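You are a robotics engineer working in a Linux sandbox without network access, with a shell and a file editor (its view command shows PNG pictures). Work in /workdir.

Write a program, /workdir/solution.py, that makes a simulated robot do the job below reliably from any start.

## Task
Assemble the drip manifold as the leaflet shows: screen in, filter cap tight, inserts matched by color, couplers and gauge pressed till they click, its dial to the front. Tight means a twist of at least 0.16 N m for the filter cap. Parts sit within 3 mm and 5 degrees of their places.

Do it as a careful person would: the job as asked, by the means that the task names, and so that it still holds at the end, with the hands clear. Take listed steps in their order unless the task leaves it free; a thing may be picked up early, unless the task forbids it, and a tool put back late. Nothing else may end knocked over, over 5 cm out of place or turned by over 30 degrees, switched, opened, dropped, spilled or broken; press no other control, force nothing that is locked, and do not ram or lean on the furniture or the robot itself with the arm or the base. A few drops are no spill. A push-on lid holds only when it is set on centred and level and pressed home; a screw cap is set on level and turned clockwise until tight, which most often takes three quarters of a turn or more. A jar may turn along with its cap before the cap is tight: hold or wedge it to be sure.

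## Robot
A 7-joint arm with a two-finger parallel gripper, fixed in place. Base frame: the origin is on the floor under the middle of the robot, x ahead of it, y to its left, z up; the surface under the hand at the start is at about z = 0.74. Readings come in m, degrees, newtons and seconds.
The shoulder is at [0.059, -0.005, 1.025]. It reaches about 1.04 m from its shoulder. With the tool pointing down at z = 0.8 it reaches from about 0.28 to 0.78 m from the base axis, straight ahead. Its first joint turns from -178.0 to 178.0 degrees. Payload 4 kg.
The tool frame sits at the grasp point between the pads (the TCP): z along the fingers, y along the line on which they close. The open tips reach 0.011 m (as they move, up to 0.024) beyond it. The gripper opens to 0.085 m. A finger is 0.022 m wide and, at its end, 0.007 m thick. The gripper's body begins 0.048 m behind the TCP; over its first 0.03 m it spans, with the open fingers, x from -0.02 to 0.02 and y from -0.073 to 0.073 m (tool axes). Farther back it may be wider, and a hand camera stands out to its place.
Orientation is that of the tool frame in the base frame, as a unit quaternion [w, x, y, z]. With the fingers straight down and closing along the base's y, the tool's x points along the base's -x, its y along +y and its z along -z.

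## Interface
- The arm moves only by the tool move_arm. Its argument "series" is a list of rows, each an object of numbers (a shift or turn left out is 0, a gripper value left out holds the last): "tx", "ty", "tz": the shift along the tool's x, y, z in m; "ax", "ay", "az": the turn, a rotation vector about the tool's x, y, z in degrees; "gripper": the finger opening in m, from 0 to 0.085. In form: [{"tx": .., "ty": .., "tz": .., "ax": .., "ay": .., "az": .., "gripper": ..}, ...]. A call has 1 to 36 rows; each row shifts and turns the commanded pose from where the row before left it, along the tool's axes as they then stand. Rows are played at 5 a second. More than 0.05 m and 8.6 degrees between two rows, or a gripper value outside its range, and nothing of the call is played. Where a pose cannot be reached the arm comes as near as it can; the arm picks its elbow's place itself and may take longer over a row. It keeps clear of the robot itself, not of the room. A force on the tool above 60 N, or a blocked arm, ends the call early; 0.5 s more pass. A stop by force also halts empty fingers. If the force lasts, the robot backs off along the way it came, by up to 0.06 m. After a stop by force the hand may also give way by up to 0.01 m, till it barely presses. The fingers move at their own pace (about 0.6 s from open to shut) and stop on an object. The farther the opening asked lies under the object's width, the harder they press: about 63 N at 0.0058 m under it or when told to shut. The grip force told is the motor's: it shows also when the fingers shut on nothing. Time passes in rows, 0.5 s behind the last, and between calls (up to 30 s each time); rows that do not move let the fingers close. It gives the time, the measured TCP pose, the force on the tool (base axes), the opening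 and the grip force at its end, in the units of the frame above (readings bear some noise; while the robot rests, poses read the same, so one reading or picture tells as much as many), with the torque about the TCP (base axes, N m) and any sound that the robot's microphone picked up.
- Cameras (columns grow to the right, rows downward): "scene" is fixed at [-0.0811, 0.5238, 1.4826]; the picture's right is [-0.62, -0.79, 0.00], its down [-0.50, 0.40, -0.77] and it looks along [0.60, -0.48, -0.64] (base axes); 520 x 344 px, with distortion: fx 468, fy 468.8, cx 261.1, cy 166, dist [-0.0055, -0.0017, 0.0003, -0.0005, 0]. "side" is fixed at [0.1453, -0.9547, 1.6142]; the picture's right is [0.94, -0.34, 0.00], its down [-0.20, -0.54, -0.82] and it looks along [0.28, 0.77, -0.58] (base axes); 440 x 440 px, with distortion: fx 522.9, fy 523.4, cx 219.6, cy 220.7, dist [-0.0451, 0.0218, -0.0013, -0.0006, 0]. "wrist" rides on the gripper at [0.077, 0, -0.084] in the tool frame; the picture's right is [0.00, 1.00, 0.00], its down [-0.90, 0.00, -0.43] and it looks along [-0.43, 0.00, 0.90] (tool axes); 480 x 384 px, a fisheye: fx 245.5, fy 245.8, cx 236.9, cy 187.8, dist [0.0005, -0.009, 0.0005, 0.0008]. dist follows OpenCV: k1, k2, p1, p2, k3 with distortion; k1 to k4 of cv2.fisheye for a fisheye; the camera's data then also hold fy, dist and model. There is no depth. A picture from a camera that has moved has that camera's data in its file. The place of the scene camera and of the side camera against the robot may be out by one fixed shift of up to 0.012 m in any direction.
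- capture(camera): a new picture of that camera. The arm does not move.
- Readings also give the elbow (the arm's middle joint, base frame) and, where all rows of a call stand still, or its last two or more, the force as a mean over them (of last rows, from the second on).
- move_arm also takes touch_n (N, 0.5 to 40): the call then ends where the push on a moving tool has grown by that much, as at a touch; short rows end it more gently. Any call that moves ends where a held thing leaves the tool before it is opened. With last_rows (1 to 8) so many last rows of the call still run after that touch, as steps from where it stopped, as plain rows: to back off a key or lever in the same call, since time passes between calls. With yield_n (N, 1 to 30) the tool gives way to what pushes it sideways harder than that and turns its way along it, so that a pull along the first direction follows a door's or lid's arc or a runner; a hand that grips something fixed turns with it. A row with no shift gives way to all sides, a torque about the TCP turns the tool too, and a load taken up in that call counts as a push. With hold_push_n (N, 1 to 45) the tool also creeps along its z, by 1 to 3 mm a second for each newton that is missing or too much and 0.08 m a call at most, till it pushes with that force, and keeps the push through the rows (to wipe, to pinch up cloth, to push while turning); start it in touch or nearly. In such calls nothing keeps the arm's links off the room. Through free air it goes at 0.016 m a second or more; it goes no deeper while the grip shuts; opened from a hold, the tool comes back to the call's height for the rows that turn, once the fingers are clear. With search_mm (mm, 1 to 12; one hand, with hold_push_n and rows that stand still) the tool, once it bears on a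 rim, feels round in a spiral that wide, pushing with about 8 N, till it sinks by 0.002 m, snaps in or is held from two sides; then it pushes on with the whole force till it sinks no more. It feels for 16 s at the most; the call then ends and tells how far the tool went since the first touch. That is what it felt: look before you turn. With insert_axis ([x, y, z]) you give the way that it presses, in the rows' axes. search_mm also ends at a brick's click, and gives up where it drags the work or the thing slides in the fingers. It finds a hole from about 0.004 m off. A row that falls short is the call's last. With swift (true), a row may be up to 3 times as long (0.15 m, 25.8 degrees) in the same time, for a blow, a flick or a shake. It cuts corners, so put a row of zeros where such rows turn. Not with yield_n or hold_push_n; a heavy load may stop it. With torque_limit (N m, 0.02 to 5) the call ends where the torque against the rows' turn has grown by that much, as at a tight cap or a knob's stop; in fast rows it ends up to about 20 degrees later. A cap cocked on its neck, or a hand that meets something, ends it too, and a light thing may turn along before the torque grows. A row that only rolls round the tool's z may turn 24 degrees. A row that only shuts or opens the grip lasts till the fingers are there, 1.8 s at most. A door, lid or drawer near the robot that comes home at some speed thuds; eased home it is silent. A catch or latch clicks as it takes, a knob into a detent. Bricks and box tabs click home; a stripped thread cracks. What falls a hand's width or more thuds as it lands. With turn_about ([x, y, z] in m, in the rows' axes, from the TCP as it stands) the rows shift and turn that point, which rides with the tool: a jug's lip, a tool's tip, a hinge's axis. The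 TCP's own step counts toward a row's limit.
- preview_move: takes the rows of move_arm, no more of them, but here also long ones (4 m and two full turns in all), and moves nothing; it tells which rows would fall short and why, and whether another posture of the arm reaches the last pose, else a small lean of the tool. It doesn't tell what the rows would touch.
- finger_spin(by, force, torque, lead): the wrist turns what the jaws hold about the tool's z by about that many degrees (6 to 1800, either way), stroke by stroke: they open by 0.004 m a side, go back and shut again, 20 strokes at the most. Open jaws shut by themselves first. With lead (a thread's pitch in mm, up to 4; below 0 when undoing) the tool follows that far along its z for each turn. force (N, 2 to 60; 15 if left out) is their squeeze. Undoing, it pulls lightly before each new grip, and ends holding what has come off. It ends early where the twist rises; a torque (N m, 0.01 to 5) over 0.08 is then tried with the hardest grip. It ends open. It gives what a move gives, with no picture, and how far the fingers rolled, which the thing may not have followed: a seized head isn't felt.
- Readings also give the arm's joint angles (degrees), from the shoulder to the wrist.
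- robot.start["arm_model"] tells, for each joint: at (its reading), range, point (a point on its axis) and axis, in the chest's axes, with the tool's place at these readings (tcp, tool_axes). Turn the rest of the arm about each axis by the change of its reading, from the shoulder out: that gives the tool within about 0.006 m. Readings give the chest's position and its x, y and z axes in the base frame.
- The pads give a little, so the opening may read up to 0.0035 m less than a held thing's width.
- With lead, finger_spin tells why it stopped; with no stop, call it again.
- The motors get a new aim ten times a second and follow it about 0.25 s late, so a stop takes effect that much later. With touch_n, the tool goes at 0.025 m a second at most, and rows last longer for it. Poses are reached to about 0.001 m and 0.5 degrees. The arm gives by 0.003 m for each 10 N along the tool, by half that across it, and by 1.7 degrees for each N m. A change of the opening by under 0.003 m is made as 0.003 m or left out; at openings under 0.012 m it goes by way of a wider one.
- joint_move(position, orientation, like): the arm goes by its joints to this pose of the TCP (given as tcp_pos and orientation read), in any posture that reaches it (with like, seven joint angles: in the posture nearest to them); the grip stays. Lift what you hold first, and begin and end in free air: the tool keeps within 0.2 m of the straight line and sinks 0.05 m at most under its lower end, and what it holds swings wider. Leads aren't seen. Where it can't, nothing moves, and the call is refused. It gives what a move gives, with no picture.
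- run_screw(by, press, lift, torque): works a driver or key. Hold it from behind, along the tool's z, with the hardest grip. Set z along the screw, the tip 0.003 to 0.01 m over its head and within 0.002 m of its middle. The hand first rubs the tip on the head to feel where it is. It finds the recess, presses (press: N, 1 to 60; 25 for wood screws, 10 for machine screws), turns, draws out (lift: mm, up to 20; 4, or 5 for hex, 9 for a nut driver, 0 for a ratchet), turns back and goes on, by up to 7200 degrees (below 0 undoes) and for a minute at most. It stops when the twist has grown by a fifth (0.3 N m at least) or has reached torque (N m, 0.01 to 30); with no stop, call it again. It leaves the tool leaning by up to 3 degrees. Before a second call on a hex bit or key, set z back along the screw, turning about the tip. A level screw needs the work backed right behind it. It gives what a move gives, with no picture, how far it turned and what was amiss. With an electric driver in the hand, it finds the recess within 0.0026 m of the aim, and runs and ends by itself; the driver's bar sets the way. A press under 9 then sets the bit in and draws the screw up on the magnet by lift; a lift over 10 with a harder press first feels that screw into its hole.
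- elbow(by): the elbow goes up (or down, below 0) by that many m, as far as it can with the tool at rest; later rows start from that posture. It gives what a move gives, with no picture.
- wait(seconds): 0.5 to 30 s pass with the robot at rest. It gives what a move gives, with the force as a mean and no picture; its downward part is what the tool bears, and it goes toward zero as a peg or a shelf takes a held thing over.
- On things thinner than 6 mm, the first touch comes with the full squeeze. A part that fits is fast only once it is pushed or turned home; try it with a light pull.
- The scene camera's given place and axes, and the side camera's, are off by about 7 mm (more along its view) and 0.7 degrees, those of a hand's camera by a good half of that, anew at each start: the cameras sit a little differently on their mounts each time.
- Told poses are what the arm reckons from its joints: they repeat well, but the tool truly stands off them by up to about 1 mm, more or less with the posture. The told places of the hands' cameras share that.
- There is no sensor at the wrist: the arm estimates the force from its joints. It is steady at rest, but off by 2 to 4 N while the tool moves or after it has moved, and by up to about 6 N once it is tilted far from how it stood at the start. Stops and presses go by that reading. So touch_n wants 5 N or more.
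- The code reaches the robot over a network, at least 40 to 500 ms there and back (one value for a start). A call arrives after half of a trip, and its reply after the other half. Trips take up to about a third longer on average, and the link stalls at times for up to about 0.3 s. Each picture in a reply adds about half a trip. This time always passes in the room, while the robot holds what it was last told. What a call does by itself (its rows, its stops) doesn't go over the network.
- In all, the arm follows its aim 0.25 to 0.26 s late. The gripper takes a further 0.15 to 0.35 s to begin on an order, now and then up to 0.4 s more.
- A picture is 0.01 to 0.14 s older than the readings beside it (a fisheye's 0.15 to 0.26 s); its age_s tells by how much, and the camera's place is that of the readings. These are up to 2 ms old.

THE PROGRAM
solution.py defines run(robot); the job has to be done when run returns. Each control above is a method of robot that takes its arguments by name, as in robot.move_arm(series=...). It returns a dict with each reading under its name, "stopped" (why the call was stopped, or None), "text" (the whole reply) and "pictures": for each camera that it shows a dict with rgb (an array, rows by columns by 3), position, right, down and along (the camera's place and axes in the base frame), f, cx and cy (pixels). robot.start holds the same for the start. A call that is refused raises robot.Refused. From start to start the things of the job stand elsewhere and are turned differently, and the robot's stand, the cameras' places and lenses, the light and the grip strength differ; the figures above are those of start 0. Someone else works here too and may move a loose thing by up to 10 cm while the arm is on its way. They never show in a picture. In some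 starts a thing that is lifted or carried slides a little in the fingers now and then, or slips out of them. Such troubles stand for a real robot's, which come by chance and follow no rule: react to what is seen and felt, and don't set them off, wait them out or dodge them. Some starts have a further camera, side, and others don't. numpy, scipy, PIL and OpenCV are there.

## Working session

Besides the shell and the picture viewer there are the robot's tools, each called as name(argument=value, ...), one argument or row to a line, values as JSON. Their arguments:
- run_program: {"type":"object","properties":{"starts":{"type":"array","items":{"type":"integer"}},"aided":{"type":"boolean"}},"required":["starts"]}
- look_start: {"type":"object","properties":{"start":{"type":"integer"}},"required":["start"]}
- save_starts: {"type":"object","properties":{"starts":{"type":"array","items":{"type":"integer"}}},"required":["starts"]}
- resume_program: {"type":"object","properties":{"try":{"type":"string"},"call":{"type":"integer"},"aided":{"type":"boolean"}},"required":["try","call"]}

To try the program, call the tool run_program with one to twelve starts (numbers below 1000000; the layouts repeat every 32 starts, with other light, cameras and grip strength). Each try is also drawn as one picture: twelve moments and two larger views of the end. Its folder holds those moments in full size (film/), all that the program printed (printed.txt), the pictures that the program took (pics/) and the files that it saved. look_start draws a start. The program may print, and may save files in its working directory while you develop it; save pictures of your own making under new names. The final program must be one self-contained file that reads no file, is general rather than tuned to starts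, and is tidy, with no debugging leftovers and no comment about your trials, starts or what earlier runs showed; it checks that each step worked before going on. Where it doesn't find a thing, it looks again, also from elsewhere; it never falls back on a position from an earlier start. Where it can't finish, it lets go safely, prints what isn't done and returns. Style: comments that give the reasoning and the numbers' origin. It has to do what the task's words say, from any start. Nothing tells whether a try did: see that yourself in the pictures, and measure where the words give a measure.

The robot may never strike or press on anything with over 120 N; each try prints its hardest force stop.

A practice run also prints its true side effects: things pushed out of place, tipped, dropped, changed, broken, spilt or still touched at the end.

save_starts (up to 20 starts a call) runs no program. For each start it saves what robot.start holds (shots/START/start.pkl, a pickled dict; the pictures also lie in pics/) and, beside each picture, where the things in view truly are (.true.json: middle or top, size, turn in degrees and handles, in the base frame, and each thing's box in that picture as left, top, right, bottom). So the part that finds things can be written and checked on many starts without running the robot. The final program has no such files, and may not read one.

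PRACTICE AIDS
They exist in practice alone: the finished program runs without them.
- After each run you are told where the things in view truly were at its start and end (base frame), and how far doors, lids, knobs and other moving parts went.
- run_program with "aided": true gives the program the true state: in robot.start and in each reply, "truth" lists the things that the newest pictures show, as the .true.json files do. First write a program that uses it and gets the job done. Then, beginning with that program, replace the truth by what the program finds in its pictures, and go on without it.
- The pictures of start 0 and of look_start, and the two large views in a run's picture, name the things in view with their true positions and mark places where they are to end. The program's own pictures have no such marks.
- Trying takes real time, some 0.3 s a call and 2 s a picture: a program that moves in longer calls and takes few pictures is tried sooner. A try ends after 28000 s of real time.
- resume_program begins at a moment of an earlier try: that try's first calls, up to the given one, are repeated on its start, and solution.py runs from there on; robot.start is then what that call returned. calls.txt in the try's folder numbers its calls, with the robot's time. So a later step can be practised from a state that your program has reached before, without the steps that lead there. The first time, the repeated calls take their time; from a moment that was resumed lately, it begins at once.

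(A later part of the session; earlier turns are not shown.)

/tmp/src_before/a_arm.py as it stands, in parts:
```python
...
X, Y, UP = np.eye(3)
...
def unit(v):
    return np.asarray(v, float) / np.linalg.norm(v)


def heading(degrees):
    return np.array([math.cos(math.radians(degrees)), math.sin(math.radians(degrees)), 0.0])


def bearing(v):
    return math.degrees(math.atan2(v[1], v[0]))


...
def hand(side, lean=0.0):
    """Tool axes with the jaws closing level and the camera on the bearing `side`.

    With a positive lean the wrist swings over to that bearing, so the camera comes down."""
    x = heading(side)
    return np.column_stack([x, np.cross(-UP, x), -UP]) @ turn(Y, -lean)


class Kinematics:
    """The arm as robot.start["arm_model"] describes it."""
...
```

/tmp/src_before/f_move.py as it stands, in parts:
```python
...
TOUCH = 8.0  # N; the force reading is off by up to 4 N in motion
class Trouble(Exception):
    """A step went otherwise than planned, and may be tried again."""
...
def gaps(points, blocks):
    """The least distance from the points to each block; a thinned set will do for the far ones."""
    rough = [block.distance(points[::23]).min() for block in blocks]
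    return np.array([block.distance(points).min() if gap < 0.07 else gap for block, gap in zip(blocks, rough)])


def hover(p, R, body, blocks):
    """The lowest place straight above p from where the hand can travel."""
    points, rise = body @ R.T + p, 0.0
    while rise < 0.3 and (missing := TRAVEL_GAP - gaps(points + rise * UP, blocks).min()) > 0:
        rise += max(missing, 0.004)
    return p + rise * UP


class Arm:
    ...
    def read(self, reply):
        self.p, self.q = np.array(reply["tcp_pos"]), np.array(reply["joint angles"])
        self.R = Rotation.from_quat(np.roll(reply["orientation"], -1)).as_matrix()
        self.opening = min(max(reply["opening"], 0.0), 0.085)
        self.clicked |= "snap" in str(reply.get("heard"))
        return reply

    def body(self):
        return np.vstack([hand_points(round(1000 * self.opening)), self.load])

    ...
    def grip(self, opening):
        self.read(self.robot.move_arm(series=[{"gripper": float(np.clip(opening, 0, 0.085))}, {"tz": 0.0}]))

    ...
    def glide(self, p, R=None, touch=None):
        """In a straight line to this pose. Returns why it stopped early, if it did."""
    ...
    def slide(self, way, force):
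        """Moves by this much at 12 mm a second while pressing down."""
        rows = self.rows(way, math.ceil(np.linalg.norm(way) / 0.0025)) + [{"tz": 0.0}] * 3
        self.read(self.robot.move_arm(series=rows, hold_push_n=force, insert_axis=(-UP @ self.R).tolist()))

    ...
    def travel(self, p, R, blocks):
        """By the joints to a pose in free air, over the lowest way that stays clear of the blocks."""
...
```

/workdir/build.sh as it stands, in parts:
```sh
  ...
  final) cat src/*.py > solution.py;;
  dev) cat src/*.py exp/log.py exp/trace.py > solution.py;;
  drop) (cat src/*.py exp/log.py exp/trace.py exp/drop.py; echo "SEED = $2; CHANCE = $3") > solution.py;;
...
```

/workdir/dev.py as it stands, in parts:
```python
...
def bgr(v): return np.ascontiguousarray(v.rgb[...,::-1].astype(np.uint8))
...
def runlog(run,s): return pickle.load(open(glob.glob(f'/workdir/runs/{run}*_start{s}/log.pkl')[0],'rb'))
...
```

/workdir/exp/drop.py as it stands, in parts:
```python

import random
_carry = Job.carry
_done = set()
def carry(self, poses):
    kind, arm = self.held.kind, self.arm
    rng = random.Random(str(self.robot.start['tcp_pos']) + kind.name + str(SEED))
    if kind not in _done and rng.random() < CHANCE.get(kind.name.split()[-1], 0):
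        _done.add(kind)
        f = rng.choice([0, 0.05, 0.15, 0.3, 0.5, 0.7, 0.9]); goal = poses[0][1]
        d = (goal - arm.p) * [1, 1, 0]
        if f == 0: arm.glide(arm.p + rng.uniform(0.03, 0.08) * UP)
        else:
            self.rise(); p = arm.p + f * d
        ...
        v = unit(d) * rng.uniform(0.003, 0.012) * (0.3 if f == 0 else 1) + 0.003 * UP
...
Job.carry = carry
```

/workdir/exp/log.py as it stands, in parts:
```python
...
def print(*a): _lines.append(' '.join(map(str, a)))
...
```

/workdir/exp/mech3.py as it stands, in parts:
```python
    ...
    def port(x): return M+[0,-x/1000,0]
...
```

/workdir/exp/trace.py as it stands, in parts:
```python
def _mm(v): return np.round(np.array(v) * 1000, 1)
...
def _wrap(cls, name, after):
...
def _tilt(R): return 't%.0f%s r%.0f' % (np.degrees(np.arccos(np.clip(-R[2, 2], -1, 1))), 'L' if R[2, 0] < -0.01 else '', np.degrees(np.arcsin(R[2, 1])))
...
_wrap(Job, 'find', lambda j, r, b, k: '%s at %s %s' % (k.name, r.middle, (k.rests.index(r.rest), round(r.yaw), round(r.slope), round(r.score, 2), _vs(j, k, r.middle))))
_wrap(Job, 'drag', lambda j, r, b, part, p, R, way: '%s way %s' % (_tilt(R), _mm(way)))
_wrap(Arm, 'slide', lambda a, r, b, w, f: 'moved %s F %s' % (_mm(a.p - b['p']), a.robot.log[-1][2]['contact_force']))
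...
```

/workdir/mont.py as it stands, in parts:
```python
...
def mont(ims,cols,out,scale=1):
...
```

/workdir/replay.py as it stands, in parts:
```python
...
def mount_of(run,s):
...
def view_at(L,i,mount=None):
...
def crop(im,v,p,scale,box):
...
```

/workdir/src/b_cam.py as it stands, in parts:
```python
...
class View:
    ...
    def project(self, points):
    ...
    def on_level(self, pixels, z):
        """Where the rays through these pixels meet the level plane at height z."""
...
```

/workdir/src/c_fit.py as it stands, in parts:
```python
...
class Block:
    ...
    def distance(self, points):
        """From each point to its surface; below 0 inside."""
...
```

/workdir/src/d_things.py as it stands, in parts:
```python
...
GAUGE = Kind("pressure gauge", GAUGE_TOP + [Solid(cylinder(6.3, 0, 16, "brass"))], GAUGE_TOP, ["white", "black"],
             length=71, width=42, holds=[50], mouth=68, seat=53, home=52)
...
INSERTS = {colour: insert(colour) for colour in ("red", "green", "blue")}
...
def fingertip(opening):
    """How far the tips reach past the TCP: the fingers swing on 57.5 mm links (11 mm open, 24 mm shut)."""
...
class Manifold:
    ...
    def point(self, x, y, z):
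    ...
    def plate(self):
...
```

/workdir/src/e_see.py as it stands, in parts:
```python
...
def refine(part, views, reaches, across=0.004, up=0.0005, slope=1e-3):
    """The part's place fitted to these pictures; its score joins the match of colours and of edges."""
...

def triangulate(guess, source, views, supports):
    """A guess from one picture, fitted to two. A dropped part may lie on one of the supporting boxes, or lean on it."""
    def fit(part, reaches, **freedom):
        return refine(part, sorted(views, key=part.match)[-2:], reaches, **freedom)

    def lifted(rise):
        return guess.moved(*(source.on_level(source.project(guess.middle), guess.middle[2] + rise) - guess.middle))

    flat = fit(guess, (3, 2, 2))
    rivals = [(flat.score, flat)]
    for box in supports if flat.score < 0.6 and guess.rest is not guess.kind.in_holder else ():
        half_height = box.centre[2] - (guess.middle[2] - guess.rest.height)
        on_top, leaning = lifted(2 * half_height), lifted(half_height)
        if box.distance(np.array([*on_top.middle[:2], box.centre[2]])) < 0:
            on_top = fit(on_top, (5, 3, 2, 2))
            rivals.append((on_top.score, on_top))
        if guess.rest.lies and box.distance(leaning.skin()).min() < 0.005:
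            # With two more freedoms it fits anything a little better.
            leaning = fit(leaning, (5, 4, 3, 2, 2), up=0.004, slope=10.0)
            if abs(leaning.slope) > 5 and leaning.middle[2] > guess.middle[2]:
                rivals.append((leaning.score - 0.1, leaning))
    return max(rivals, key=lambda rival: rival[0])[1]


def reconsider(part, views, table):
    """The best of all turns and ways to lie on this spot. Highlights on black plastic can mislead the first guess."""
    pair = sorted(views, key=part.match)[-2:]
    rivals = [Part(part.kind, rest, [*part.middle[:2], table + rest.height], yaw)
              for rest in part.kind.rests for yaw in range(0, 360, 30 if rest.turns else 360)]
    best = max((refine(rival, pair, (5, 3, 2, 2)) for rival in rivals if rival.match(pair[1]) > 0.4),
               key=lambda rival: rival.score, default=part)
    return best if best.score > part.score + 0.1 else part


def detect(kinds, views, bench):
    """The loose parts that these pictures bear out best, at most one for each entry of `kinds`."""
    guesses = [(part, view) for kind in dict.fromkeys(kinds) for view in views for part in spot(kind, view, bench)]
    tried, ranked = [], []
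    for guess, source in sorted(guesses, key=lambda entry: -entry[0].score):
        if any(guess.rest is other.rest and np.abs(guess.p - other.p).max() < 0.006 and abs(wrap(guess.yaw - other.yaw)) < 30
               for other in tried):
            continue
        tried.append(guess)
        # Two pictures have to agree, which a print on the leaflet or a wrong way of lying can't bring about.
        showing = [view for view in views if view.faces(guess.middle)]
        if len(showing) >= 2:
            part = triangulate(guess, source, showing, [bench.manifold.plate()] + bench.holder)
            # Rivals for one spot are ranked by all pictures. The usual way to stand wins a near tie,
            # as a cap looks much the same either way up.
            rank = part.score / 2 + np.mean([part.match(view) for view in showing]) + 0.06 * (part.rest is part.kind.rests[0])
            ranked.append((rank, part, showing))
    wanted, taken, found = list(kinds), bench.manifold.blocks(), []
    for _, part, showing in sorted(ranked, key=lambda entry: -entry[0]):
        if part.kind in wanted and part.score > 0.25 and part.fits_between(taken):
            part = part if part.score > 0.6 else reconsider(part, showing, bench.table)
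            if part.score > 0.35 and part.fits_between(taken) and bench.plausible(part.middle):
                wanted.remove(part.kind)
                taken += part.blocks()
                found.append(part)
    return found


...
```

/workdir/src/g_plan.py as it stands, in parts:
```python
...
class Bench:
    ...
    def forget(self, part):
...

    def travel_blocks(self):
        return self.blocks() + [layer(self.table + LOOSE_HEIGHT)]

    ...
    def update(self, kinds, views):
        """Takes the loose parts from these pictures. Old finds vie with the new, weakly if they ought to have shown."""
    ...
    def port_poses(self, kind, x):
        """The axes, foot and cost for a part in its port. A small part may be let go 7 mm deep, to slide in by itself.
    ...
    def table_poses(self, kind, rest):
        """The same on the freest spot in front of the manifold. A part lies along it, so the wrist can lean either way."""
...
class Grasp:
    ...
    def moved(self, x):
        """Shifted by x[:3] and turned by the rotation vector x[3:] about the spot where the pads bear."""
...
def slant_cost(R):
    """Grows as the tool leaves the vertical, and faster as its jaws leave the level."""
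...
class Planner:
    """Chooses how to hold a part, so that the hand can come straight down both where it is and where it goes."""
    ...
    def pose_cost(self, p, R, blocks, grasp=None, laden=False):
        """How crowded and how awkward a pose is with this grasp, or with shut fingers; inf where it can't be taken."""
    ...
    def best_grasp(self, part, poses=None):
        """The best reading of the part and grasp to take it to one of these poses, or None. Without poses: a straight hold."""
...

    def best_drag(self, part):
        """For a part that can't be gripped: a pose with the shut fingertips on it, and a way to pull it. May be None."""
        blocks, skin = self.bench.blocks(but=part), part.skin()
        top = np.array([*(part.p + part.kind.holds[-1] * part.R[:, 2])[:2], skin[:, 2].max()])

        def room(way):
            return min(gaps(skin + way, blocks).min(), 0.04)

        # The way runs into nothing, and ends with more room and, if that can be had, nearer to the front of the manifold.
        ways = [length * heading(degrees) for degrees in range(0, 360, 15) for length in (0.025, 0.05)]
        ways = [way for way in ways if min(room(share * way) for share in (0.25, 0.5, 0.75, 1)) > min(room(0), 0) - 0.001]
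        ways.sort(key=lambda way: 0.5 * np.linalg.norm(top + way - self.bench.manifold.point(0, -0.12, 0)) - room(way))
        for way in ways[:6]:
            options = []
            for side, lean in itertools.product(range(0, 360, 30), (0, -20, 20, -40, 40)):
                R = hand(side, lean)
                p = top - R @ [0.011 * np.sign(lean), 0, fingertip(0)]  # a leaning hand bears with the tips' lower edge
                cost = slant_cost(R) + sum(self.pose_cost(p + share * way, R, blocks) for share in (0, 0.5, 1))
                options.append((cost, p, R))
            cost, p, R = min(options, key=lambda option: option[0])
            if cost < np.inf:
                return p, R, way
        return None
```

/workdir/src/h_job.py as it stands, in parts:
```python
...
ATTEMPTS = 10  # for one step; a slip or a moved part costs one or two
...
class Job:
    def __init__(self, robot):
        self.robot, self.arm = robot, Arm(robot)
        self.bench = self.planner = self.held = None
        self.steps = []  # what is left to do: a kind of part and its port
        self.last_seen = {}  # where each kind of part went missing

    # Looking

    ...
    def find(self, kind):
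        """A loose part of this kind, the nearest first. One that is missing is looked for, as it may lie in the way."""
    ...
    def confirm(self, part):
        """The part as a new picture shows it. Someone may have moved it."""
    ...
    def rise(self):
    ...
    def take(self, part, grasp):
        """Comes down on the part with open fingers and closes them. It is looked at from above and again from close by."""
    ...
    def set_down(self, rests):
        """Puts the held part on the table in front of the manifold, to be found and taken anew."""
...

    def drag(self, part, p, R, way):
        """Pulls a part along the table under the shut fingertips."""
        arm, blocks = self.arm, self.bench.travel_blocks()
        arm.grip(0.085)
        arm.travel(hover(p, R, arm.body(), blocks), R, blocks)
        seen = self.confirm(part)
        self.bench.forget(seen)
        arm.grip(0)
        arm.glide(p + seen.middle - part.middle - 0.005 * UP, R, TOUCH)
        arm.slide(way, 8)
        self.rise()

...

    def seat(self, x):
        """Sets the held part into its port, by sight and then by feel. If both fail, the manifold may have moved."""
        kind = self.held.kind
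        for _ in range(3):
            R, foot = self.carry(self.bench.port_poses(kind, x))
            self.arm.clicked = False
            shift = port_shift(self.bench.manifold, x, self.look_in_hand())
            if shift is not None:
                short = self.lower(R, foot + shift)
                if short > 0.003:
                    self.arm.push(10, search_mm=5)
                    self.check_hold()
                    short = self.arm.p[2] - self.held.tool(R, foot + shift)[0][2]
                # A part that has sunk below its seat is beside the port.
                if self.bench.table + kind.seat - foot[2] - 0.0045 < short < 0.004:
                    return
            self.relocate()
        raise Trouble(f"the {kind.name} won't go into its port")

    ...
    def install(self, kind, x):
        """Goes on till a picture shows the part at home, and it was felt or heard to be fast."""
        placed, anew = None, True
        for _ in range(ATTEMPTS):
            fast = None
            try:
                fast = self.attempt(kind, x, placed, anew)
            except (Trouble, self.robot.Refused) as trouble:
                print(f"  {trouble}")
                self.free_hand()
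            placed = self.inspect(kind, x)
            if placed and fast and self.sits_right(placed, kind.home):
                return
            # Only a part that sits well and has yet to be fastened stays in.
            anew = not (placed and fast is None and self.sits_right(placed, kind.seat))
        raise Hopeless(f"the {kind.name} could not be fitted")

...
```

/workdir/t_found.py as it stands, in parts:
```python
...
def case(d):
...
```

run_program(
  starts=[36,41,44,47],
  aided=true,
)

```text
start 36: the program ran to its end; ended at 2204 s after 832 calls; force stops 0; side effects: none; picture: runs/026_start36/film.png
truly, at the start (base frame, m): filter screen middle [0.508, 0.425, 0.775], turned -66.0 degrees; red flow insert middle [0.661, -0.13, 0.761], turned -91.0 degrees; green flow insert middle [0.569, -0.128, 0.761], turned -91.0 degrees; blue flow insert middle [0.615, -0.129, 0.761], turned -91.0 degrees; filter cap middle [0.688, 0.444, 0.762], turned -68.0 degrees; pressure gauge middle [0.713, -0.131, 0.781], turned -91.0 degrees; hose coupler middle [0.555, -0.209, 0.756], turned -96.0 degrees; hose coupler middle [0.592, -0.266, 0.768], turned -97.0 degrees; hose coupler middle [0.741, -0.254, 0.756], turned -29.0 degrees
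truly, at the end (base frame, m): filter screen middle [0.64, 0.266, 0.807], turned -73.0 degrees; red flow insert middle [0.64, 0.111, 0.816], turned -33.0 degrees; green flow insert middle [0.64, 0.046, 0.816], turned 168.0 degrees; blue flow insert middle [0.64, -0.019, 0.816], turned 1.0 degrees; filter cap middle [0.64, 0.265, 0.826], turned -112.0 degrees; pressure gauge middle [0.64, 0.185, 0.828], turned -90.0 degrees; hose coupler middle [0.64, 0.11, 0.826], turned 93.0 degrees; hose coupler middle [0.64, 0.045, 0.826], turned -12.0 degrees; hose coupler middle [0.64, -0.02, 0.826], turned -166.0 degrees; drip manifold middle [0.64, 0.14, 0.779], turned -90.0 degrees; leaflet middle [0.929, 0.054, 0.873], turned -79.0 degrees; parts holder middle [0.641, -0.128, 0.751], turned -92.0 degrees
DROP filter screen 0|DROP filter cap 0.05|DROP red insert 0|DROP green insert 0.15|the hand met something on its way to the green ins|DROP blue insert 0|DROP hose coupler 0|DROP hose coupler 0.3|DROP pressure gauge 0.05 9 fitted
calls 833 pics 165 cpu 264

start 41: the program ran to its end; ended at 1744 s after 755 calls; force stops 0; side effects: none; picture: runs/026_start41/film.png
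truly, at the start (base frame, m): filter screen middle [0.625, 0.238, 0.775], turned -82.0 degrees; red flow insert middle [0.51, -0.181, 0.761], turned -82.0 degrees; green flow insert middle [0.418, -0.194, 0.761], turned -82.0 degrees; blue flow insert middle [0.464, -0.187, 0.761], turned -82.0 degrees; filter cap middle [0.588, 0.348, 0.762], turned -102.0 degrees; pressure gauge middle [0.561, -0.174, 0.781], turned -82.0 degrees; hose coupler middle [0.446, -0.275, 0.768], turned -107.0 degrees; hose coupler middle [0.658, -0.143, 0.768], turned -114.0 degrees; hose coupler middle [0.699, -0.271, 0.768], turned -109.0 degrees; parts holder middle [0.49, -0.184, 0.751], turned -82.0 degrees
truly, at the end (base frame, m): filter screen middle [0.539, 0.215, 0.807], turned -143.0 degrees; red flow insert middle [0.54, 0.06, 0.816], turned 103.0 degrees; green flow insert middle [0.54, -0.005, 0.816], turned 29.0 degrees; blue flow insert middle [0.54, -0.069, 0.816], turned 59.0 degrees; filter cap middle [0.54, 0.215, 0.826], turned -119.0 degrees; pressure gauge middle [0.54, 0.135, 0.828], turned -91.0 degrees; hose coupler middle [0.54, 0.06, 0.826], turned -174.0 degrees; hose coupler middle [0.54, -0.005, 0.826], turned -159.0 degrees; hose coupler middle [0.54, -0.07, 0.826], turned -51.0 degrees; drip manifold middle [0.54, 0.09, 0.779], turned -90.0 degrees; leaflet middle [0.838, 0.003, 0.873], turned -79.0 degrees; parts holder middle [0.49, -0.183, 0.751], turned -82.0 degrees
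DROP filter screen 0.05|DROP filter cap 0.05|DROP red insert 0.15|DROP green insert 0.15|DROP blue insert 0|DROP hose coupler 0|DROP hose coupler 0|the hose coupler is not where it was|DROP pressure gauge 0 9 fitted
calls 756 pics 152 cpu 254

start 44: the program ran to its end; ended at 1362 s after 576 calls; force stops 0; side effects: none; picture: runs/026_start44/film.png
truly, at the start (base frame, m): filter screen middle [0.414, 0.293, 0.775], turned -118.0 degrees; red flow insert middle [0.558, -0.136, 0.761], turned -87.0 degrees; green flow insert middle [0.466, -0.141, 0.761], turned -87.0 degrees; blue flow insert middle [0.512, -0.138, 0.761], turned -87.0 degrees; filter cap middle [0.521, 0.468, 0.762], turned -66.0 degrees; pressure gauge middle [0.61, -0.134, 0.781], turned -87.0 degrees; hose coupler middle [0.41, -0.138, 0.768], turned -88.0 degrees; hose coupler middle [0.522, -0.252, 0.756], turned 73.0 degrees; hose coupler middle [0.621, -0.267, 0.768], turned -106.0 degrees; parts holder middle [0.538, -0.137, 0.751], turned -87.0 degrees
truly, at the end (base frame, m): filter screen middle [0.54, 0.265, 0.807], turned -140.0 degrees; red flow insert middle [0.54, 0.11, 0.816], turned -106.0 degrees; green flow insert middle [0.54, 0.045, 0.816], turned -110.0 degrees; blue flow insert middle [0.515, -0.083, 0.752], turned -125.0 degrees; filter cap middle [0.54, 0.265, 0.826], turned -100.0 degrees; pressure gauge middle [0.61, -0.134, 0.781], turned -87.0 degrees; hose coupler middle [0.41, -0.138, 0.768], turned -88.0 degrees; hose coupler middle [0.522, -0.252, 0.756], turned 73.0 degrees; hose coupler middle [0.621, -0.267, 0.768], turned -106.0 degrees; parts holder middle [0.538, -0.137, 0.751], turned -87.0 degrees; drip manifold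 middle [0.54, 0.14, 0.779], turned -90.0 degrees; leaflet middle [0.814, 0.054, 0.873], turned -93.0 degrees
3|DROP green insert 0.5|DROP blue insert 0.15|the blue insert is not where it was|the blue insert is not where it was|the blue insert is not where it was|the blue insert is not where it was|the blue insert is not where it was|the blue insert is not where it was|the blue insert is not where it was|the blue insert is not where it was|the blue insert is not where it was|Stopped, as the blue insert could not be fitted. N 4 fitted
calls 577 pics 137 cpu 183

start 47: the program ran to its end; ended at 1140 s after 428 calls; force stops 0; side effects: none; picture: runs/026_start47/film.png
truly, at the start (base frame, m): filter screen middle [0.525, 0.397, 0.775], turned -18.0 degrees; red flow insert middle [0.705, -0.124, 0.761], turned -94.0 degrees; green flow insert middle [0.613, -0.117, 0.761], turned -94.0 degrees; blue flow insert middle [0.659, -0.121, 0.761], turned -94.0 degrees; filter cap middle [0.671, 0.412, 0.762], turned -86.0 degrees; pressure gauge middle [0.757, -0.128, 0.781], turned -94.0 degrees; hose coupler middle [0.587, -0.224, 0.768], turned -61.0 degrees; hose coupler middle [0.67, -0.233, 0.756], turned 24.0 degrees; hose coupler middle [0.738, -0.198, 0.768], turned -65.0 degrees
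truly, at the end (base frame, m): filter screen middle [0.64, 0.265, 0.807], turned 71.0 degrees; red flow insert middle [0.704, -0.092, 0.747], turned -94.0 degrees; green flow insert middle [0.613, -0.117, 0.761], turned -94.0 degrees; blue flow insert middle [0.659, -0.121, 0.761], turned -94.0 degrees; filter cap middle [0.64, 0.265, 0.826], turned 33.0 degrees; pressure gauge middle [0.756, -0.128, 0.781], turned -94.0 degrees; hose coupler middle [0.587, -0.224, 0.768], turned -61.0 degrees; hose coupler middle [0.67, -0.233, 0.756], turned 24.0 degrees; hose coupler middle [0.738, -0.198, 0.768], turned -65.0 degrees; drip manifold middle [0.64, 0.14, 0.779], turned -90.0 degrees; parts holder middle [0.684, -0.123, 0.751], turned -94.0 degrees; leaflet middle [0.924, -0.003, 0.873], turned -83.0 degrees
DROP filter screen 0|DROP filter cap 0|DROP red insert 0.05|the red insert can't be reached|the red insert can't be reached|the red insert can't be reached|the red insert can't be reached|the red insert can't be reached|the red insert can't be reached|the red insert can't be reached|the red insert can't be reached|the red insert can't be reached|Stopped, as the red insert could not be fitted. No 2 fitted
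calls 429 pics 106 cpu 240
```

```bash
cd /workdir; f() { grep -v "port \[" runs/026_start$1/trace.txt | awk "/$2/{f=1} f" | head -$3 | cut -c1-190 | sed 's/np.float64//g'; echo; }; f 44 "DROP blue" 12; f 47 "DROP red" 6; f 36 "DROP green" 16; cat > t2.py <<'E'
from replay import *
import re
ims=[]
for s,name in ((44,'blue'),(47,'red')):
    L,m,mount=mount_of('026',s); tr=open(f'runs/026_start{s}/trace.txt').read()
    n=int(re.search(r'\[(\d+)\] find',tr[tr.index('DROP '+name):])[1])
    idx=[i for i in range(n-9,n+12) if L[i][0]=='capture'][:4]
    for i in idx:
        v=view_at(L,i,mount); t=[t for j in idx for t in L[j][2]['truth'] if t['name'].startswith(name)][0]
        ims.append(crop(cv2.resize(bgr(v),None,fx=3,fy=3,interpolation=cv2.INTER_CUBIC),v,np.array(t['centre']),3,300))
    print(t,(t['centre']-m.p)@m.R)
mont(ims,4,'view/gap.png')
E
python3 t2.py
```

```text
  DROP blue insert 0.15
  the blue insert is not in the fingers as it should be
    [296] inspect none
    [306] find blue insert at [ 0.5143 -0.0831  0.7472] (2, 0, 0, (0.8), 'vs truth [-0.7 -0.1 -4.8] tilt 67 yaw -125.0')
    [310] confirm blue insert score 0.51 (agree 0.57) moved [-0.4 -0.5 -0. ] vs truth [-1.2 -0.6 -4.8] tilt 67 yaw -125.0
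      (score 0.06 agree 0.19)
  the blue insert is not where it was
    [327] inspect none
    [337] find blue insert at [ 0.5146 -0.0827  0.7472] (2, -2, 0, (0.77), 'vs truth [-0.4  0.3 -4.8] tilt 67 yaw -125.0')
    [341] confirm blue insert score 0.44 (agree 0.57) moved [-0.4  1.1  0. ] vs truth [-0.8  1.3 -4.8] tilt 67 yaw -125.0
      (score 0.05 agree 0.14)
  the blue insert is not where it was

  DROP red insert 0.05
  the red insert is not in the fingers as it should be
    [211] inspect none
    [221] find red insert at [ 0.6932 -0.0921  0.7467] (2, 84, 0, (0.85), 'vs truth [ 0.2 -1.1 -0.3] tilt 90 yaw -96.0')
  the red insert can't be reached
    [231] inspect none

  DROP green insert 0.15
  the green insert is not in the fingers as it should be
    [318] inspect none
    [328] find green insert at [ 0.5995 -0.0763  0.7467] (2, 87, 0, (0.61), 'vs truth [ 0.5  1.7 -0.3] tilt 90 yaw -102.0')
    [332] confirm green insert score 0.50 (agree 0.55) moved [-0.1  1.2  0. ] vs truth [ 0.4  2.9 -0.2] tilt 90 yaw -102.0
  the hand met something on its way to the green insert
    [347] inspect none
    [357] find green insert at [ 0.5998 -0.0776  0.7467] (2, 79, 0, (0.68), 'vs truth [ 0.8  0.4 -0.3] tilt 90 yaw -102.0')
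    [361] confirm green insert score 0.68 (agree 0.70) moved [-0.3  0.6  0. ] vs truth [ 0.6  1.  -0.2] tilt 90 yaw -102.0
    [365] confirm green insert score 0.42 (agree 0.45) moved [-0.3 -2.1  0. ] vs truth [ 0.2 -1.2 -0.2] tilt 90 yaw -102.0
    [367] take t0 r0 lean 90 open 0.0333 off [-0.   0.   0.8] q [-11  50  -4  85   4  45  95]
    [371] lower short -0.3 xy [0.3 0.2] F [-0.5, 0.4, 4.0]
    [373] set_down 
    [383] find green insert at [0.5155 0.1418 0.7465] (2, -10, 0, (0.9), 'vs truth [ 0.5  0.8 -0.5] tilt 90 yaw 169.0')
    [388] confirm green insert score 0.68 (agree 0.83) moved [-0.1 -0.1 -0. ] vs truth [ 0.4  0.7 -0.5] tilt 90 yaw 169.0
    [392] confirm green insert score 0.55 (agree 0.68) moved [ 0.5 -0.3 -0.1] vs truth [ 0.9  0.4 -0.6] tilt 90 yaw 169.0

{'name': 'blue flow insert', 'centre': [0.515, -0.083, 0.752], 'size': [0.014, 0.014, 0.032], 'yaw': -125.0, 'tilt': 67, 'foot_top_z': [0.738, 0.766]} [ 0.223  -0.025   0.0118]
{'name': 'red flow insert', 'centre': [0.693, -0.091, 0.747], 'size': [0.014, 0.014, 0.032], 'yaw': -96.0, 'tilt': 90, 'foot_top_z': [0.737, 0.757]} [0.2305 0.0529 0.0073]
```

View /workdir/view/gap.png

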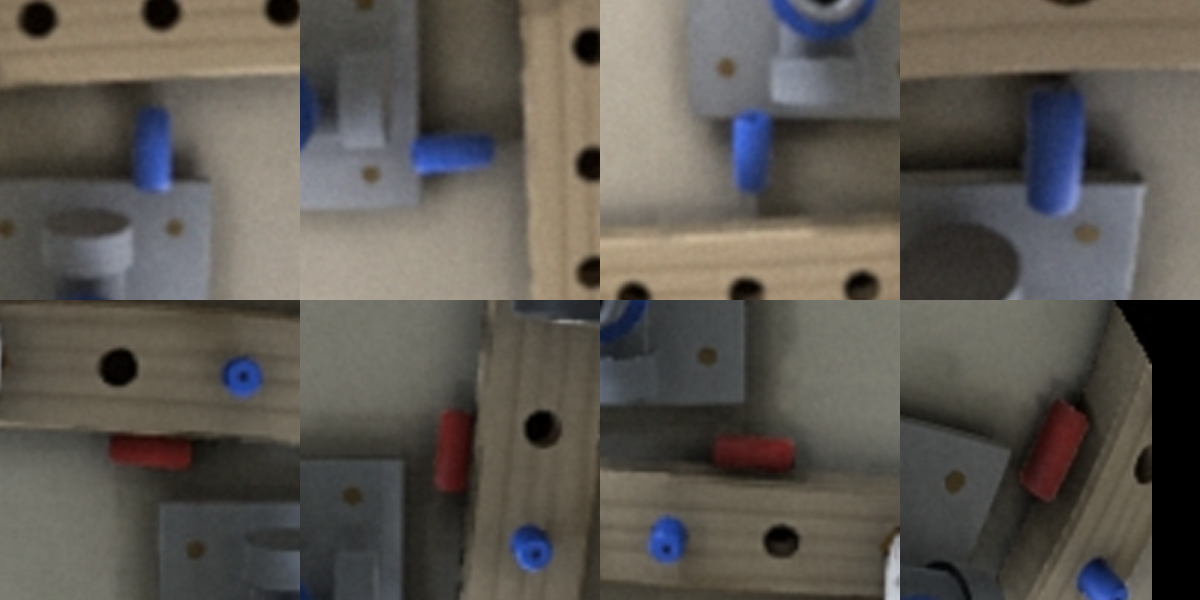

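```bash
cd /workdir; python3 - <<'E'
def sub(p,a,b):
    s=open(p).read(); assert s.count(a)==1,(p,a,s.count(a)); open(p,'w').write(s.replace(a,b))
s=open('src/e_see.py').read()
old=s[s.index('def triangulate('):s.index('def reconsider(')]
new='''def triangulate(guess, source, views, supports):
    """A guess from one picture, fitted to two. A dropped part may lie on one of the supporting boxes, or lean on it."""
    def fit(part, count, reaches, **freedom):
        return refine(part, sorted(views, key=part.match)[-count:], reaches, **freedom)

    def lifted(rise):
        return guess.moved(*(source.on_level(source.project(guess.middle), guess.middle[2] + rise) - guess.middle))

    flat, rivals = fit(guess, 2, (3, 2, 2)), []
    for box in supports if guess.rest is not guess.kind.in_holder else ():
        half_height = box.centre[2] - (guess.middle[2] - guess.rest.height)
        on_top, leaning = lifted(2 * half_height), lifted(half_height)
        # Two pictures can leave the height open, so a third helps to decide.
        if box.distance(np.array([*on_top.middle[:2], box.centre[2]])) < 0:
            rivals.append((0, fit(on_top, 3, (5, 3, 2, 2))))
        if guess.rest.lies and box.distance(leaning.skin()).min() < 0.005:
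            leaning = fit(leaning, 3, (5, 4, 3, 2, 2), up=0.004, slope=15.0)
            if abs(leaning.slope) > 5 and leaning.middle[2] > guess.middle[2]:
                rivals.append((0.05, leaning))  # a handicap, as it has more freedom to fit
    handicap, best = max(rivals, key=lambda rival: rival[1].score - rival[0], default=(0, None))
    return best if best and best.score - handicap > fit(flat, 3, (2,)).score else flat


'''
open('src/e_see.py','w').write(s.replace(old,new))

s=open('src/g_plan.py').read()
old=s[s.index('    def best_drag(self, part):'):]
new='''    def best_nudge(self, part):
        """For a part that can't be gripped: a pose for the shut fingertips, their stroke, and whether they are on top of it."""
        bench, skin = self.bench, part.skin()
        blocks = bench.blocks(but=part)
        top = np.array([*(part.p + part.kind.holds[-1] * part.R[:, 2])[:2], skin[:, 2].max()])
        low = np.array([*top[:2], max(skin[:, 2].min(), bench.table) + 0.004])

        def room(way):
            return min(gaps(skin + way, blocks).min(), 0.04)

        # The way runs into nothing, and ends with more room and, if that can be had, nearer to the front of the manifold.
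        walls = [bearing(box.R[:, 0]) + quarter for box in bench.supports() for quarter in range(0, 360, 90)]
        ways = [length * heading(degrees) for degrees in [*range(0, 360, 20), *walls] for length in (0.03, 0.06)]
        ways = [way for way in ways if min(room(share * way) for share in (0.25, 0.5, 0.75, 1)) > min(room(0), 0) - 0.002]
        ways.sort(key=lambda way: 0.5 * np.linalg.norm(top + way - bench.manifold.point(0, -0.12, 0)) - room(way))
        # A shove from behind is surer than a pull by friction. It starts 5 mm off, with tips that are 22 mm wide.
        for on_top, way in itertools.product((False, True), ways[:10]):
            ahead, options = unit(way), []
            spot = top if on_top else low - ahead * (((low - skin) @ ahead).max() + 0.016)
            stroke = way if on_top else way + 0.005 * ahead
            for side, lean, aside in itertools.product(range(0, 360, 45), (0, -20, 20, -40, 40), (0, -0.006, 0.006)):
                R = hand(bearing(way) + side, lean)
                # A leaning hand bears with the tips' lower edge.
                p = spot + aside * np.cross(UP, ahead) - R @ [0.011 * np.sign(lean), 0, fingertip(0)]
                options.append((slant_cost(R) + 100 * abs(aside), p, R))
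            for _, p, R in sorted(options, key=lambda option: option[0]):
                if (self.pose_cost(p, R, blocks if on_top else blocks + part.blocks()) < np.inf
                        and all(self.pose_cost(p + share * stroke, R, blocks) < np.inf for share in (0.33, 0.67, 1))):
                    return p, R, stroke, on_top
        return None
'''
s=s.replace(old,new)
s=s.replace('''    def travel_blocks(self):''','''    def supports(self):
        return [self.manifold.plate()] + self.holder

    def travel_blocks(self):''')
open('src/g_plan.py','w').write(s)
sub('src/e_see.py','[bench.manifold.plate()] + bench.holder','bench.supports()')

s=open('src/h_job.py').read()
old=s[s.index('    def drag(self'):s.index('    def seat(self')]
new='''    def nudge(self, part):
        """Moves a part along the table with the shut fingertips."""
        arm, blocks, plan = self.arm, self.bench.travel_blocks(), self.planner.best_nudge(part)
        if plan is None:
            self.bench.forget(part)
            raise Trouble(f"the {part.kind.name} can't be reached")
        p, R, stroke, on_top = plan
        arm.grip(0.085)
        arm.travel(hover(p, R, arm.body(), blocks), R, blocks)
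        seen = self.confirm(part)
        self.bench.forget(seen)
        p = p + seen.middle - part.middle
        arm.grip(0)
        if on_top:
            arm.glide(p - 0.005 * UP, R, TOUCH)
            arm.slide(stroke, 8)
        elif not arm.glide(p, R, TOUCH):
            arm.glide(p + stroke, R, TOUCH)
        self.rise()

    def shift(self, part):
        """Moves a part that can't be taken to its port from where it is: it is laid down nearer by, or else nudged."""
        for rest in part.kind.stages:
            if plan := self.planner.best_grasp(part, self.bench.table_poses(part.kind, rest)):
                self.take(*plan)
                return self.set_down([rest])
        return self.nudge(part)

    def fetch(self, kind, x):
        """Ends holding a part in a way that suits the port."""
        for _ in range(4):
            part = self.find(kind)
            misses = sum(np.linalg.norm(part.middle - spot) < 0.01 for spot in self.tried)
            self.tried.append(part.middle)
            # After two failures on one spot, it probably doesn't lie quite as it seems to.
            if misses % 3 == 2 and part.rest is not kind.in_holder:
                self.nudge(part)
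            elif plan := self.planner.best_grasp(part, self.bench.port_poses(kind, x)):
                return self.take(*plan)
            else:
                self.shift(part)
        raise Trouble(f"the {kind.name} can't be gripped to suit its port")

'''
s=s.replace(old,new)
s=s.replace('''        self.last_seen = {}  # where each kind of part went missing
''','''        self.last_seen = {}  # where each kind of part went missing
        self.tried = []  # where the hand has gone for the part of the present step
''')
s=s.replace('''        placed, anew = None, True
        for _ in range(ATTEMPTS):''','''        placed, anew, self.tried = None, True, []
        for _ in range(ATTEMPTS):''')
open('src/h_job.py','w').write(s)
sub('exp/trace.py',"_wrap(Job, 'drag', lambda j, r, b, part, p, R, way: '%s way %s' % (_tilt(R), _mm(way)))",
 "_bn = Planner.best_nudge\ndef _best_nudge(self, part):\n    r = _bn(self, part); print('      nudge', r and (_tilt(r[1]), _mm(r[0] - part.middle), _mm(r[2]), r[3])); return r\nPlanner.best_nudge = _best_nudge\n_wrap(Job, 'nudge', lambda j, r, b, part: '')")
E
python3 mk_lost.py | tail -1; (python3 t_found.py 0 2 > /tmp/f0.txt & python3 t_found.py 1 2 > /tmp/f1.txt; wait); sort /tmp/f0.txt /tmp/f1.txt > /tmp/found_c.txt; grep -c ' ok' /tmp/found_c.txt; grep -v ' ok' /tmp/found_c.txt; grep -E "026/44/306" /tmp/found_c.txt
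```

```text
109
89
021/3/90 pressure faces 3 [220  45  16] t87 | r2 0.41 err [-3 -1 -6] dt 3 BAD
021/5/147 pressure faces 3 [56 25 40] t135 | r3 0.45 err [ 15 -23 -23] dt 61 BAD
022/8/102 pressure faces 2 [267  45  46] t116 | none
022/8/112 pressure faces 1 [267  45  46] t116 | none
022/8/72 pressure faces 3 [267  45  46] t116 | none
022/8/82 pressure faces 3 [267  45  46] t116 | none
022/8/92 pressure faces 3 [267  45  46] t116 | none
025/41/734 pressure faces 1 [-93 150  12] t91 | none
025/41/804 pressure faces 1 [-93 150  12] t91 | none
025/47/294 green in faces 3 [223 -14  20] t42 | r2 0.51 err [-2 -2 -5] dt 43 BAD
025/47/312 green in faces 3 [223  -2   7] t90 | r2 0.51 err [ 0 -3  0] dt 0 BAD
025/47/330 green in faces 3 [224 -12   7] t90 | r2 0.39 err [ 1 -4  0] dt 0 BAD
026/41/703 pressure faces 3 [263   3  38] t72 | r3 0.57 err [-1  0 -5] dt 5 BAD
026/44/244 green in faces 3 [180 -38  26] t0 | r0 0.54 err [ 0  1 -5] dt 0 BAD
026/44/306 blue ins faces 3 [223 -25  12] t67 | r2 0.80 err [-1  0 -5] dt 23 BAD
026/44/306 blue ins faces 3 [223 -25  12] t67 | r2 0.80 err [-1  0 -5] dt 23 BAD
```

```bash
cd /workdir; cat > t2.py <<'E'
from t_found import *
for id_ in ('026/44/306','025/47/294'):
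  d=[d for d in D if d['id']==id_][0]; b,V,kind=case(d); c=np.array(d['truth']['centre'])
  for src in V:
    for g in spot(kind,src,b):
        if not g.rest.lies: continue
        lean=g.moved(*(src.on_level(src.project(g.middle),g.middle[2]+0.005)-g.middle))
        f=refine(refine(g,V,(3,2,2)),V,(2,))
        o=[refine(lean.moved(0,0,slope=s),V,(5,4,3,2,2),up=0.004,slope=15.) for s in (-25,0,25)]
        print(id_,round(g.score,2),'flat %.2f'%f.score,round(b.manifold.plate().distance(lean.skin()).min(),4),[(round(p.score,2),round(p.slope),((p.middle-c)*1000).round()) for p in o])
E
python3 t2.py | sed 's/np.float64//g; s/array//g'
```

```text
026/44/306 0.91 flat 0.75 -0.0019 [((0.61), -15, ([-0., -1., -1.])), ((0.75), 2, ([-0., -0., -1.])), ((0.74), 27, ([-0., -0., -1.]))]
026/44/306 0.87 flat 0.76 -0.0025 [((0.63), -14, ([-1., -0., -1.])), ((0.76), 1, ([-0., -1., -0.])), ((0.77), 27, ([-0., -0., -1.]))]
026/44/306 0.62 flat 0.76 -0.0033 [((0.6), -14, ([-0., -0., -1.])), ((0.75), 3, ([-1., -0., -1.])), ((0.71), 27, ([-1., -0., -1.]))]
025/47/294 0.5 flat 0.44 -0.0024 [((0.61), -40, ([-2., -1., -3.])), ((0.51), -1, ([-2., -2., -6.])), ((0.46), 8, ([-2., -2., -6.]))]
025/47/294 0.64 flat 0.41 -0.0019 [((0.38), -25, ([ -4.,  -3., -12.])), ((0.5), -2, ([-2., -3., -7.])), ((0.62), 40, ([-2., -1., -3.]))]
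025/47/294 0.64 flat 0.39 0.0004 [((0.49), -8, ([-2., -2., -6.])), ((0.56), 3, ([-2., -2., -6.])), ((0.6), 40, ([-2., -1., -3.]))]
```

```bash
cd /workdir; python3 - <<'E'
s=open('src/e_see.py').read()
old=s[s.index('def triangulate('):s.index('def reconsider(')]
new='''def triangulate(guess, source, views, bench):
    """A guess from one picture, fitted to two. A dropped part may lie on the plate or the holder, or lean on either."""
    def fit(part, count, reaches, **freedom):
        return refine(part, sorted(views, key=part.match)[-count:], reaches, **freedom)

    def resting(slope, floor):
        """The guess at this slope, slid along its line of sight till its lowest point is at this height."""
        part = guess.moved(0, 0, slope=slope)
        level = part.middle[2] + floor - part.skin()[:, 2].min()
        return part.moved(*(source.on_level(source.project(part.middle), level) - part.middle))

    def gap(part):
        return min(box.distance(part.skin()).min() for box in bench.supports())

    def merit(part):
        return part.score + 40 * min(gap(part) + 0.001, 0)  # nothing sinks into a box; a millimetre is error

    flat = fit(guess, 2, (3, 2, 2))
    if guess.rest is guess.kind.in_holder or gap(flat) > 0.01:
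        return flat
    # Two pictures can leave the height open, so a third helps to decide.
    rivals = [fit(part, 3, (5, 3, 2, 2)) for box in bench.supports() for part in [resting(0, box.centre[2] + box.half[2])]
              if box.distance(np.array([*part.middle[:2], box.centre[2]])) < 0]
    slopes = [resting(slope, bench.table) for slope in (-40, -20, 20, 40) if guess.rest.lies]
    slopes = [fit(part, 3, (5, 3, 2, 2), up=0.002, slope=6.0) for part in slopes if abs(gap(part)) < 0.006]
    best = max(rivals + [part for part in slopes if gap(part) < 0.003], key=merit, default=None)
    return best if best and merit(best) > merit(fit(flat, 3, (2,))) + 0.03 else flat


'''
s=s.replace(old,new).replace('triangulate(guess, source, showing, bench.supports())','triangulate(guess, source, showing, bench)')
open('src/e_see.py','w').write(s)
E
time (python3 t_found.py 0 2 > /tmp/f0.txt & python3 t_found.py 1 2 > /tmp/f1.txt; wait); sort /tmp/f0.txt /tmp/f1.txt > /tmp/found_d.txt; grep -c ' ok' /tmp/found_d.txt; grep -v ' ok' /tmp/found_d.txt; grep -E "026/44/306|025/47/294" /tmp/found_d.txt
```

```text
91
021/3/90 pressure faces 3 [220  45  16] t87 | r2 0.45 err [0 0 3] dt 15 BAD
021/5/147 pressure faces 3 [56 25 40] t135 | none
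022/8/102 pressure faces 2 [267  45  46] t116 | none
022/8/112 pressure faces 1 [267  45  46] t116 | none
022/8/72 pressure faces 3 [267  45  46] t116 | none
022/8/82 pressure faces 3 [267  45  46] t116 | none
022/8/92 pressure faces 3 [267  45  46] t116 | none
025/41/734 pressure faces 1 [-93 150  12] t91 | none
025/41/804 pressure faces 1 [-93 150  12] t91 | none
025/47/294 green in faces 3 [223 -14  20] t42 | r2 0.59 err [-2 -1 -4] dt 8 BAD
025/47/312 green in faces 3 [223  -2   7] t90 | r2 0.51 err [ 0 -3  0] dt 0 BAD
025/47/330 green in faces 3 [224 -12   7] t90 | r2 0.39 err [ 1 -4  7] dt 38 BAD
026/44/244 green in faces 3 [180 -38  26] t0 | r0 0.54 err [ 0  1 -5] dt 0 BAD
025/47/294 green in faces 3 [223 -14  20] t42 | r2 0.59 err [-2 -1 -4] dt 8 BAD
026/44/306 blue ins faces 3 [223 -25  12] t67 | r2 0.74 err [ 0  0 -1] dt 1 ok
real	2m58.689s
user	5m38.484s
sys	0m0.437s
```

```bash
cd /workdir; cat > t2.py <<'E'
from t_found import *
for id_ in ('026/47/221','025/47/348','026/36/328','026/44/306','025/41/774','025/36/249','022/7/70'):
    d=[d for d in D if d['id']==id_][0]; b,V,kind=case(d)
    L=runlog(*id_.split('/')[:2]); b.update([kind]+([GAUGE]+[k for k in INSERTS.values() if k is not kind] if kind is not GAUGE else []),V)
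    part=[p for p in b.parts if p.kind is kind][0]; P=Planner(Kinematics(L[0][2]),b); t0=time.time()
    r=P.best_nudge(part)
    print(id_,len(b.parts),part.middle,r and ((r[0]-part.middle).round(3),'side %.0f tilt %.0f'%(bearing(r[1][:,0]),np.degrees(np.arccos(-r[1][2,2]))),r[2].round(3),r[3]),'%.0fs'%(time.time()-t0))
E
python3 t2.py
```

```text
026/47/221 4 [ 0.6932 -0.0921  0.7467] (array([-0.004,  0.007,  0.033]), 'side 85 tilt 20', array([0.046, 0.039, 0.   ]), True) 1s
025/47/348 3 [ 0.6238 -0.086   0.7466] (array([0.   , 0.002, 0.033]), 'side -94 tilt 20', array([-0.06 ,  0.004,  0.   ]), True) 1s
026/36/328 3 [ 0.5995 -0.0763  0.7467] (array([ 0.032, -0.007,  0.021]), 'side 178 tilt 0', array([-0.065,  0.002,  0.   ]), False) 0s
026/44/306 2 [ 0.5145 -0.0835  0.7511] (array([ 0.023, -0.   ,  0.017]), 'side 180 tilt 0', array([-0.065,  0.   ,  0.   ]), False) 0s
025/41/774 1 [0.689  0.1846 0.7495] (array([-0.003, -0.014,  0.034]), 'side -140 tilt 0', array([-0.046, -0.039,  0.   ]), True) 1s
025/36/249 4 [ 0.6602 -0.0404  0.757 ] None 4s
022/7/70 1 [0.7565 0.0352 0.7498] (array([-0.003,  0.014,  0.034]), 'side 140 tilt 0', array([-0.046,  0.039,  0.   ]), True) 1s
```

```bash
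cd /workdir; python3 - <<'E'
s=open('src/g_plan.py').read()
old=s[s.index('        # A shove from behind is surer'):]
new='''        options = []
        for on_top, (rank, way) in itertools.product((False, True), enumerate(ways[:10])):
            # A shove from behind is surer than a pull by friction. It starts 5 mm off; the tips measure 22 by 14 mm.
            ahead = unit(way)
            spot = top if on_top else low - ahead * (((low - skin) @ ahead).max() + 0.016)
            for side, lean, share in itertools.product(range(0, 360, 45), (0, -20, 20, -40, 40), (0, -0.5, 0.5, -1, 1)):
                R, aside = hand(bearing(way) + side, lean), share * (0.005 if on_top and side % 180 != 90 else 0.009)
                # A leaning hand bears with the tips' lower edge.
                p = spot + aside * np.cross(UP, ahead) - R @ [0.011 * np.sign(lean), 0, fingertip(0)]
                cost = abs(lean) / 10 + 100 * abs(aside) + 0.1 * rank + 1.5 * on_top
                options.append((cost, p, R, way if on_top else way + 0.005 * ahead, on_top))
        for _, p, R, stroke, on_top in sorted(options, key=lambda option: option[0]):
            if (self.pose_cost(p, R, blocks if on_top else blocks + part.blocks()) < np.inf
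                    and all(self.pose_cost(p + share * stroke, R, blocks) < np.inf for share in (0.33, 0.67, 1))):
                return p, R, stroke, on_top
        return None
'''
open('src/g_plan.py','w').write(s.replace(old,new))
E
python3 t2.py
```

```text
026/47/221 4 [ 0.6932 -0.0921  0.7467] (array([0.033, 0.006, 0.021]), 'side 176 tilt 0', array([-0.065,  0.005,  0.   ]), False) 1s
025/47/348 3 [ 0.6238 -0.086   0.7466] (array([0.032, 0.002, 0.021]), 'side 176 tilt 0', array([-0.035,  0.002,  0.   ]), False) 0s
026/36/328 3 [ 0.5995 -0.0763  0.7467] (array([ 0.032, -0.005,  0.021]), 'side 178 tilt 0', array([-0.065,  0.002,  0.   ]), False) 0s
026/44/306 2 [ 0.5145 -0.0835  0.7511] (array([ 0.023, -0.   ,  0.017]), 'side 180 tilt 0', array([-0.065,  0.   ,  0.   ]), False) 0s
025/41/774 1 [0.689  0.1846 0.7495] (array([-0.003, -0.014,  0.034]), 'side -140 tilt 0', array([-0.046, -0.039,  0.   ]), True) 1s
025/36/249 4 [ 0.6602 -0.0404  0.757 ] (array([ 0.008, -0.005,  0.031]), 'side 150 tilt 0', array([0.03 , 0.052, 0.   ]), True) 4s
022/7/70 1 [0.7565 0.0352 0.7498] (array([-0.003,  0.014,  0.034]), 'side 140 tilt 0', array([-0.046,  0.039,  0.   ]), True) 0s
```

```bash
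cd /workdir; ls; cat build.sh; wc -l src/*.py
```

```text
ba.py
build.sh
dev.py
exp
geo_man.py
geo_parts.py
lost.pkl
mk_lost.py
mont.py
pics
rect.py
refit.py
replay.py
rerun.py
runs
shots
show.py
solution.py
src
start0
stats.py
t.py
t2.py
t_dry.py
t_found.py
t_lost.py
t_plan.py
t_rough.py
t_stress.py
t_survey.py
t_survey2.py
t_void.py
tools_truth.py
view
#!/bin/bash
# ./build.sh final | dev | drop SEED "{chances}" | NAME
cd /workdir
case "$1" in
  final) cat src/*.py > solution.py;;
  dev) cat src/*.py exp/log.py exp/trace.py > solution.py;;
  drop) (cat src/*.py exp/log.py exp/trace.py exp/drop.py; echo "SEED = $2; CHANCE = $3") > solution.py;;
  drop2) (cat src/*.py exp/log.py exp/trace.py exp/drop2.py; echo "SEED = $2; DROPS = $3") > solution.py;;
  *) cat src/*.py exp/$1.py exp/log.py exp/trace.py > solution.py;;
esac
python3 -c "import solution"
  113 src/a_arm.py
  130 src/b_cam.py
  203 src/c_fit.py
  201 src/d_things.py
  196 src/e_see.py
  167 src/f_move.py
  203 src/g_plan.py
  423 src/h_job.py
 1636 total
```

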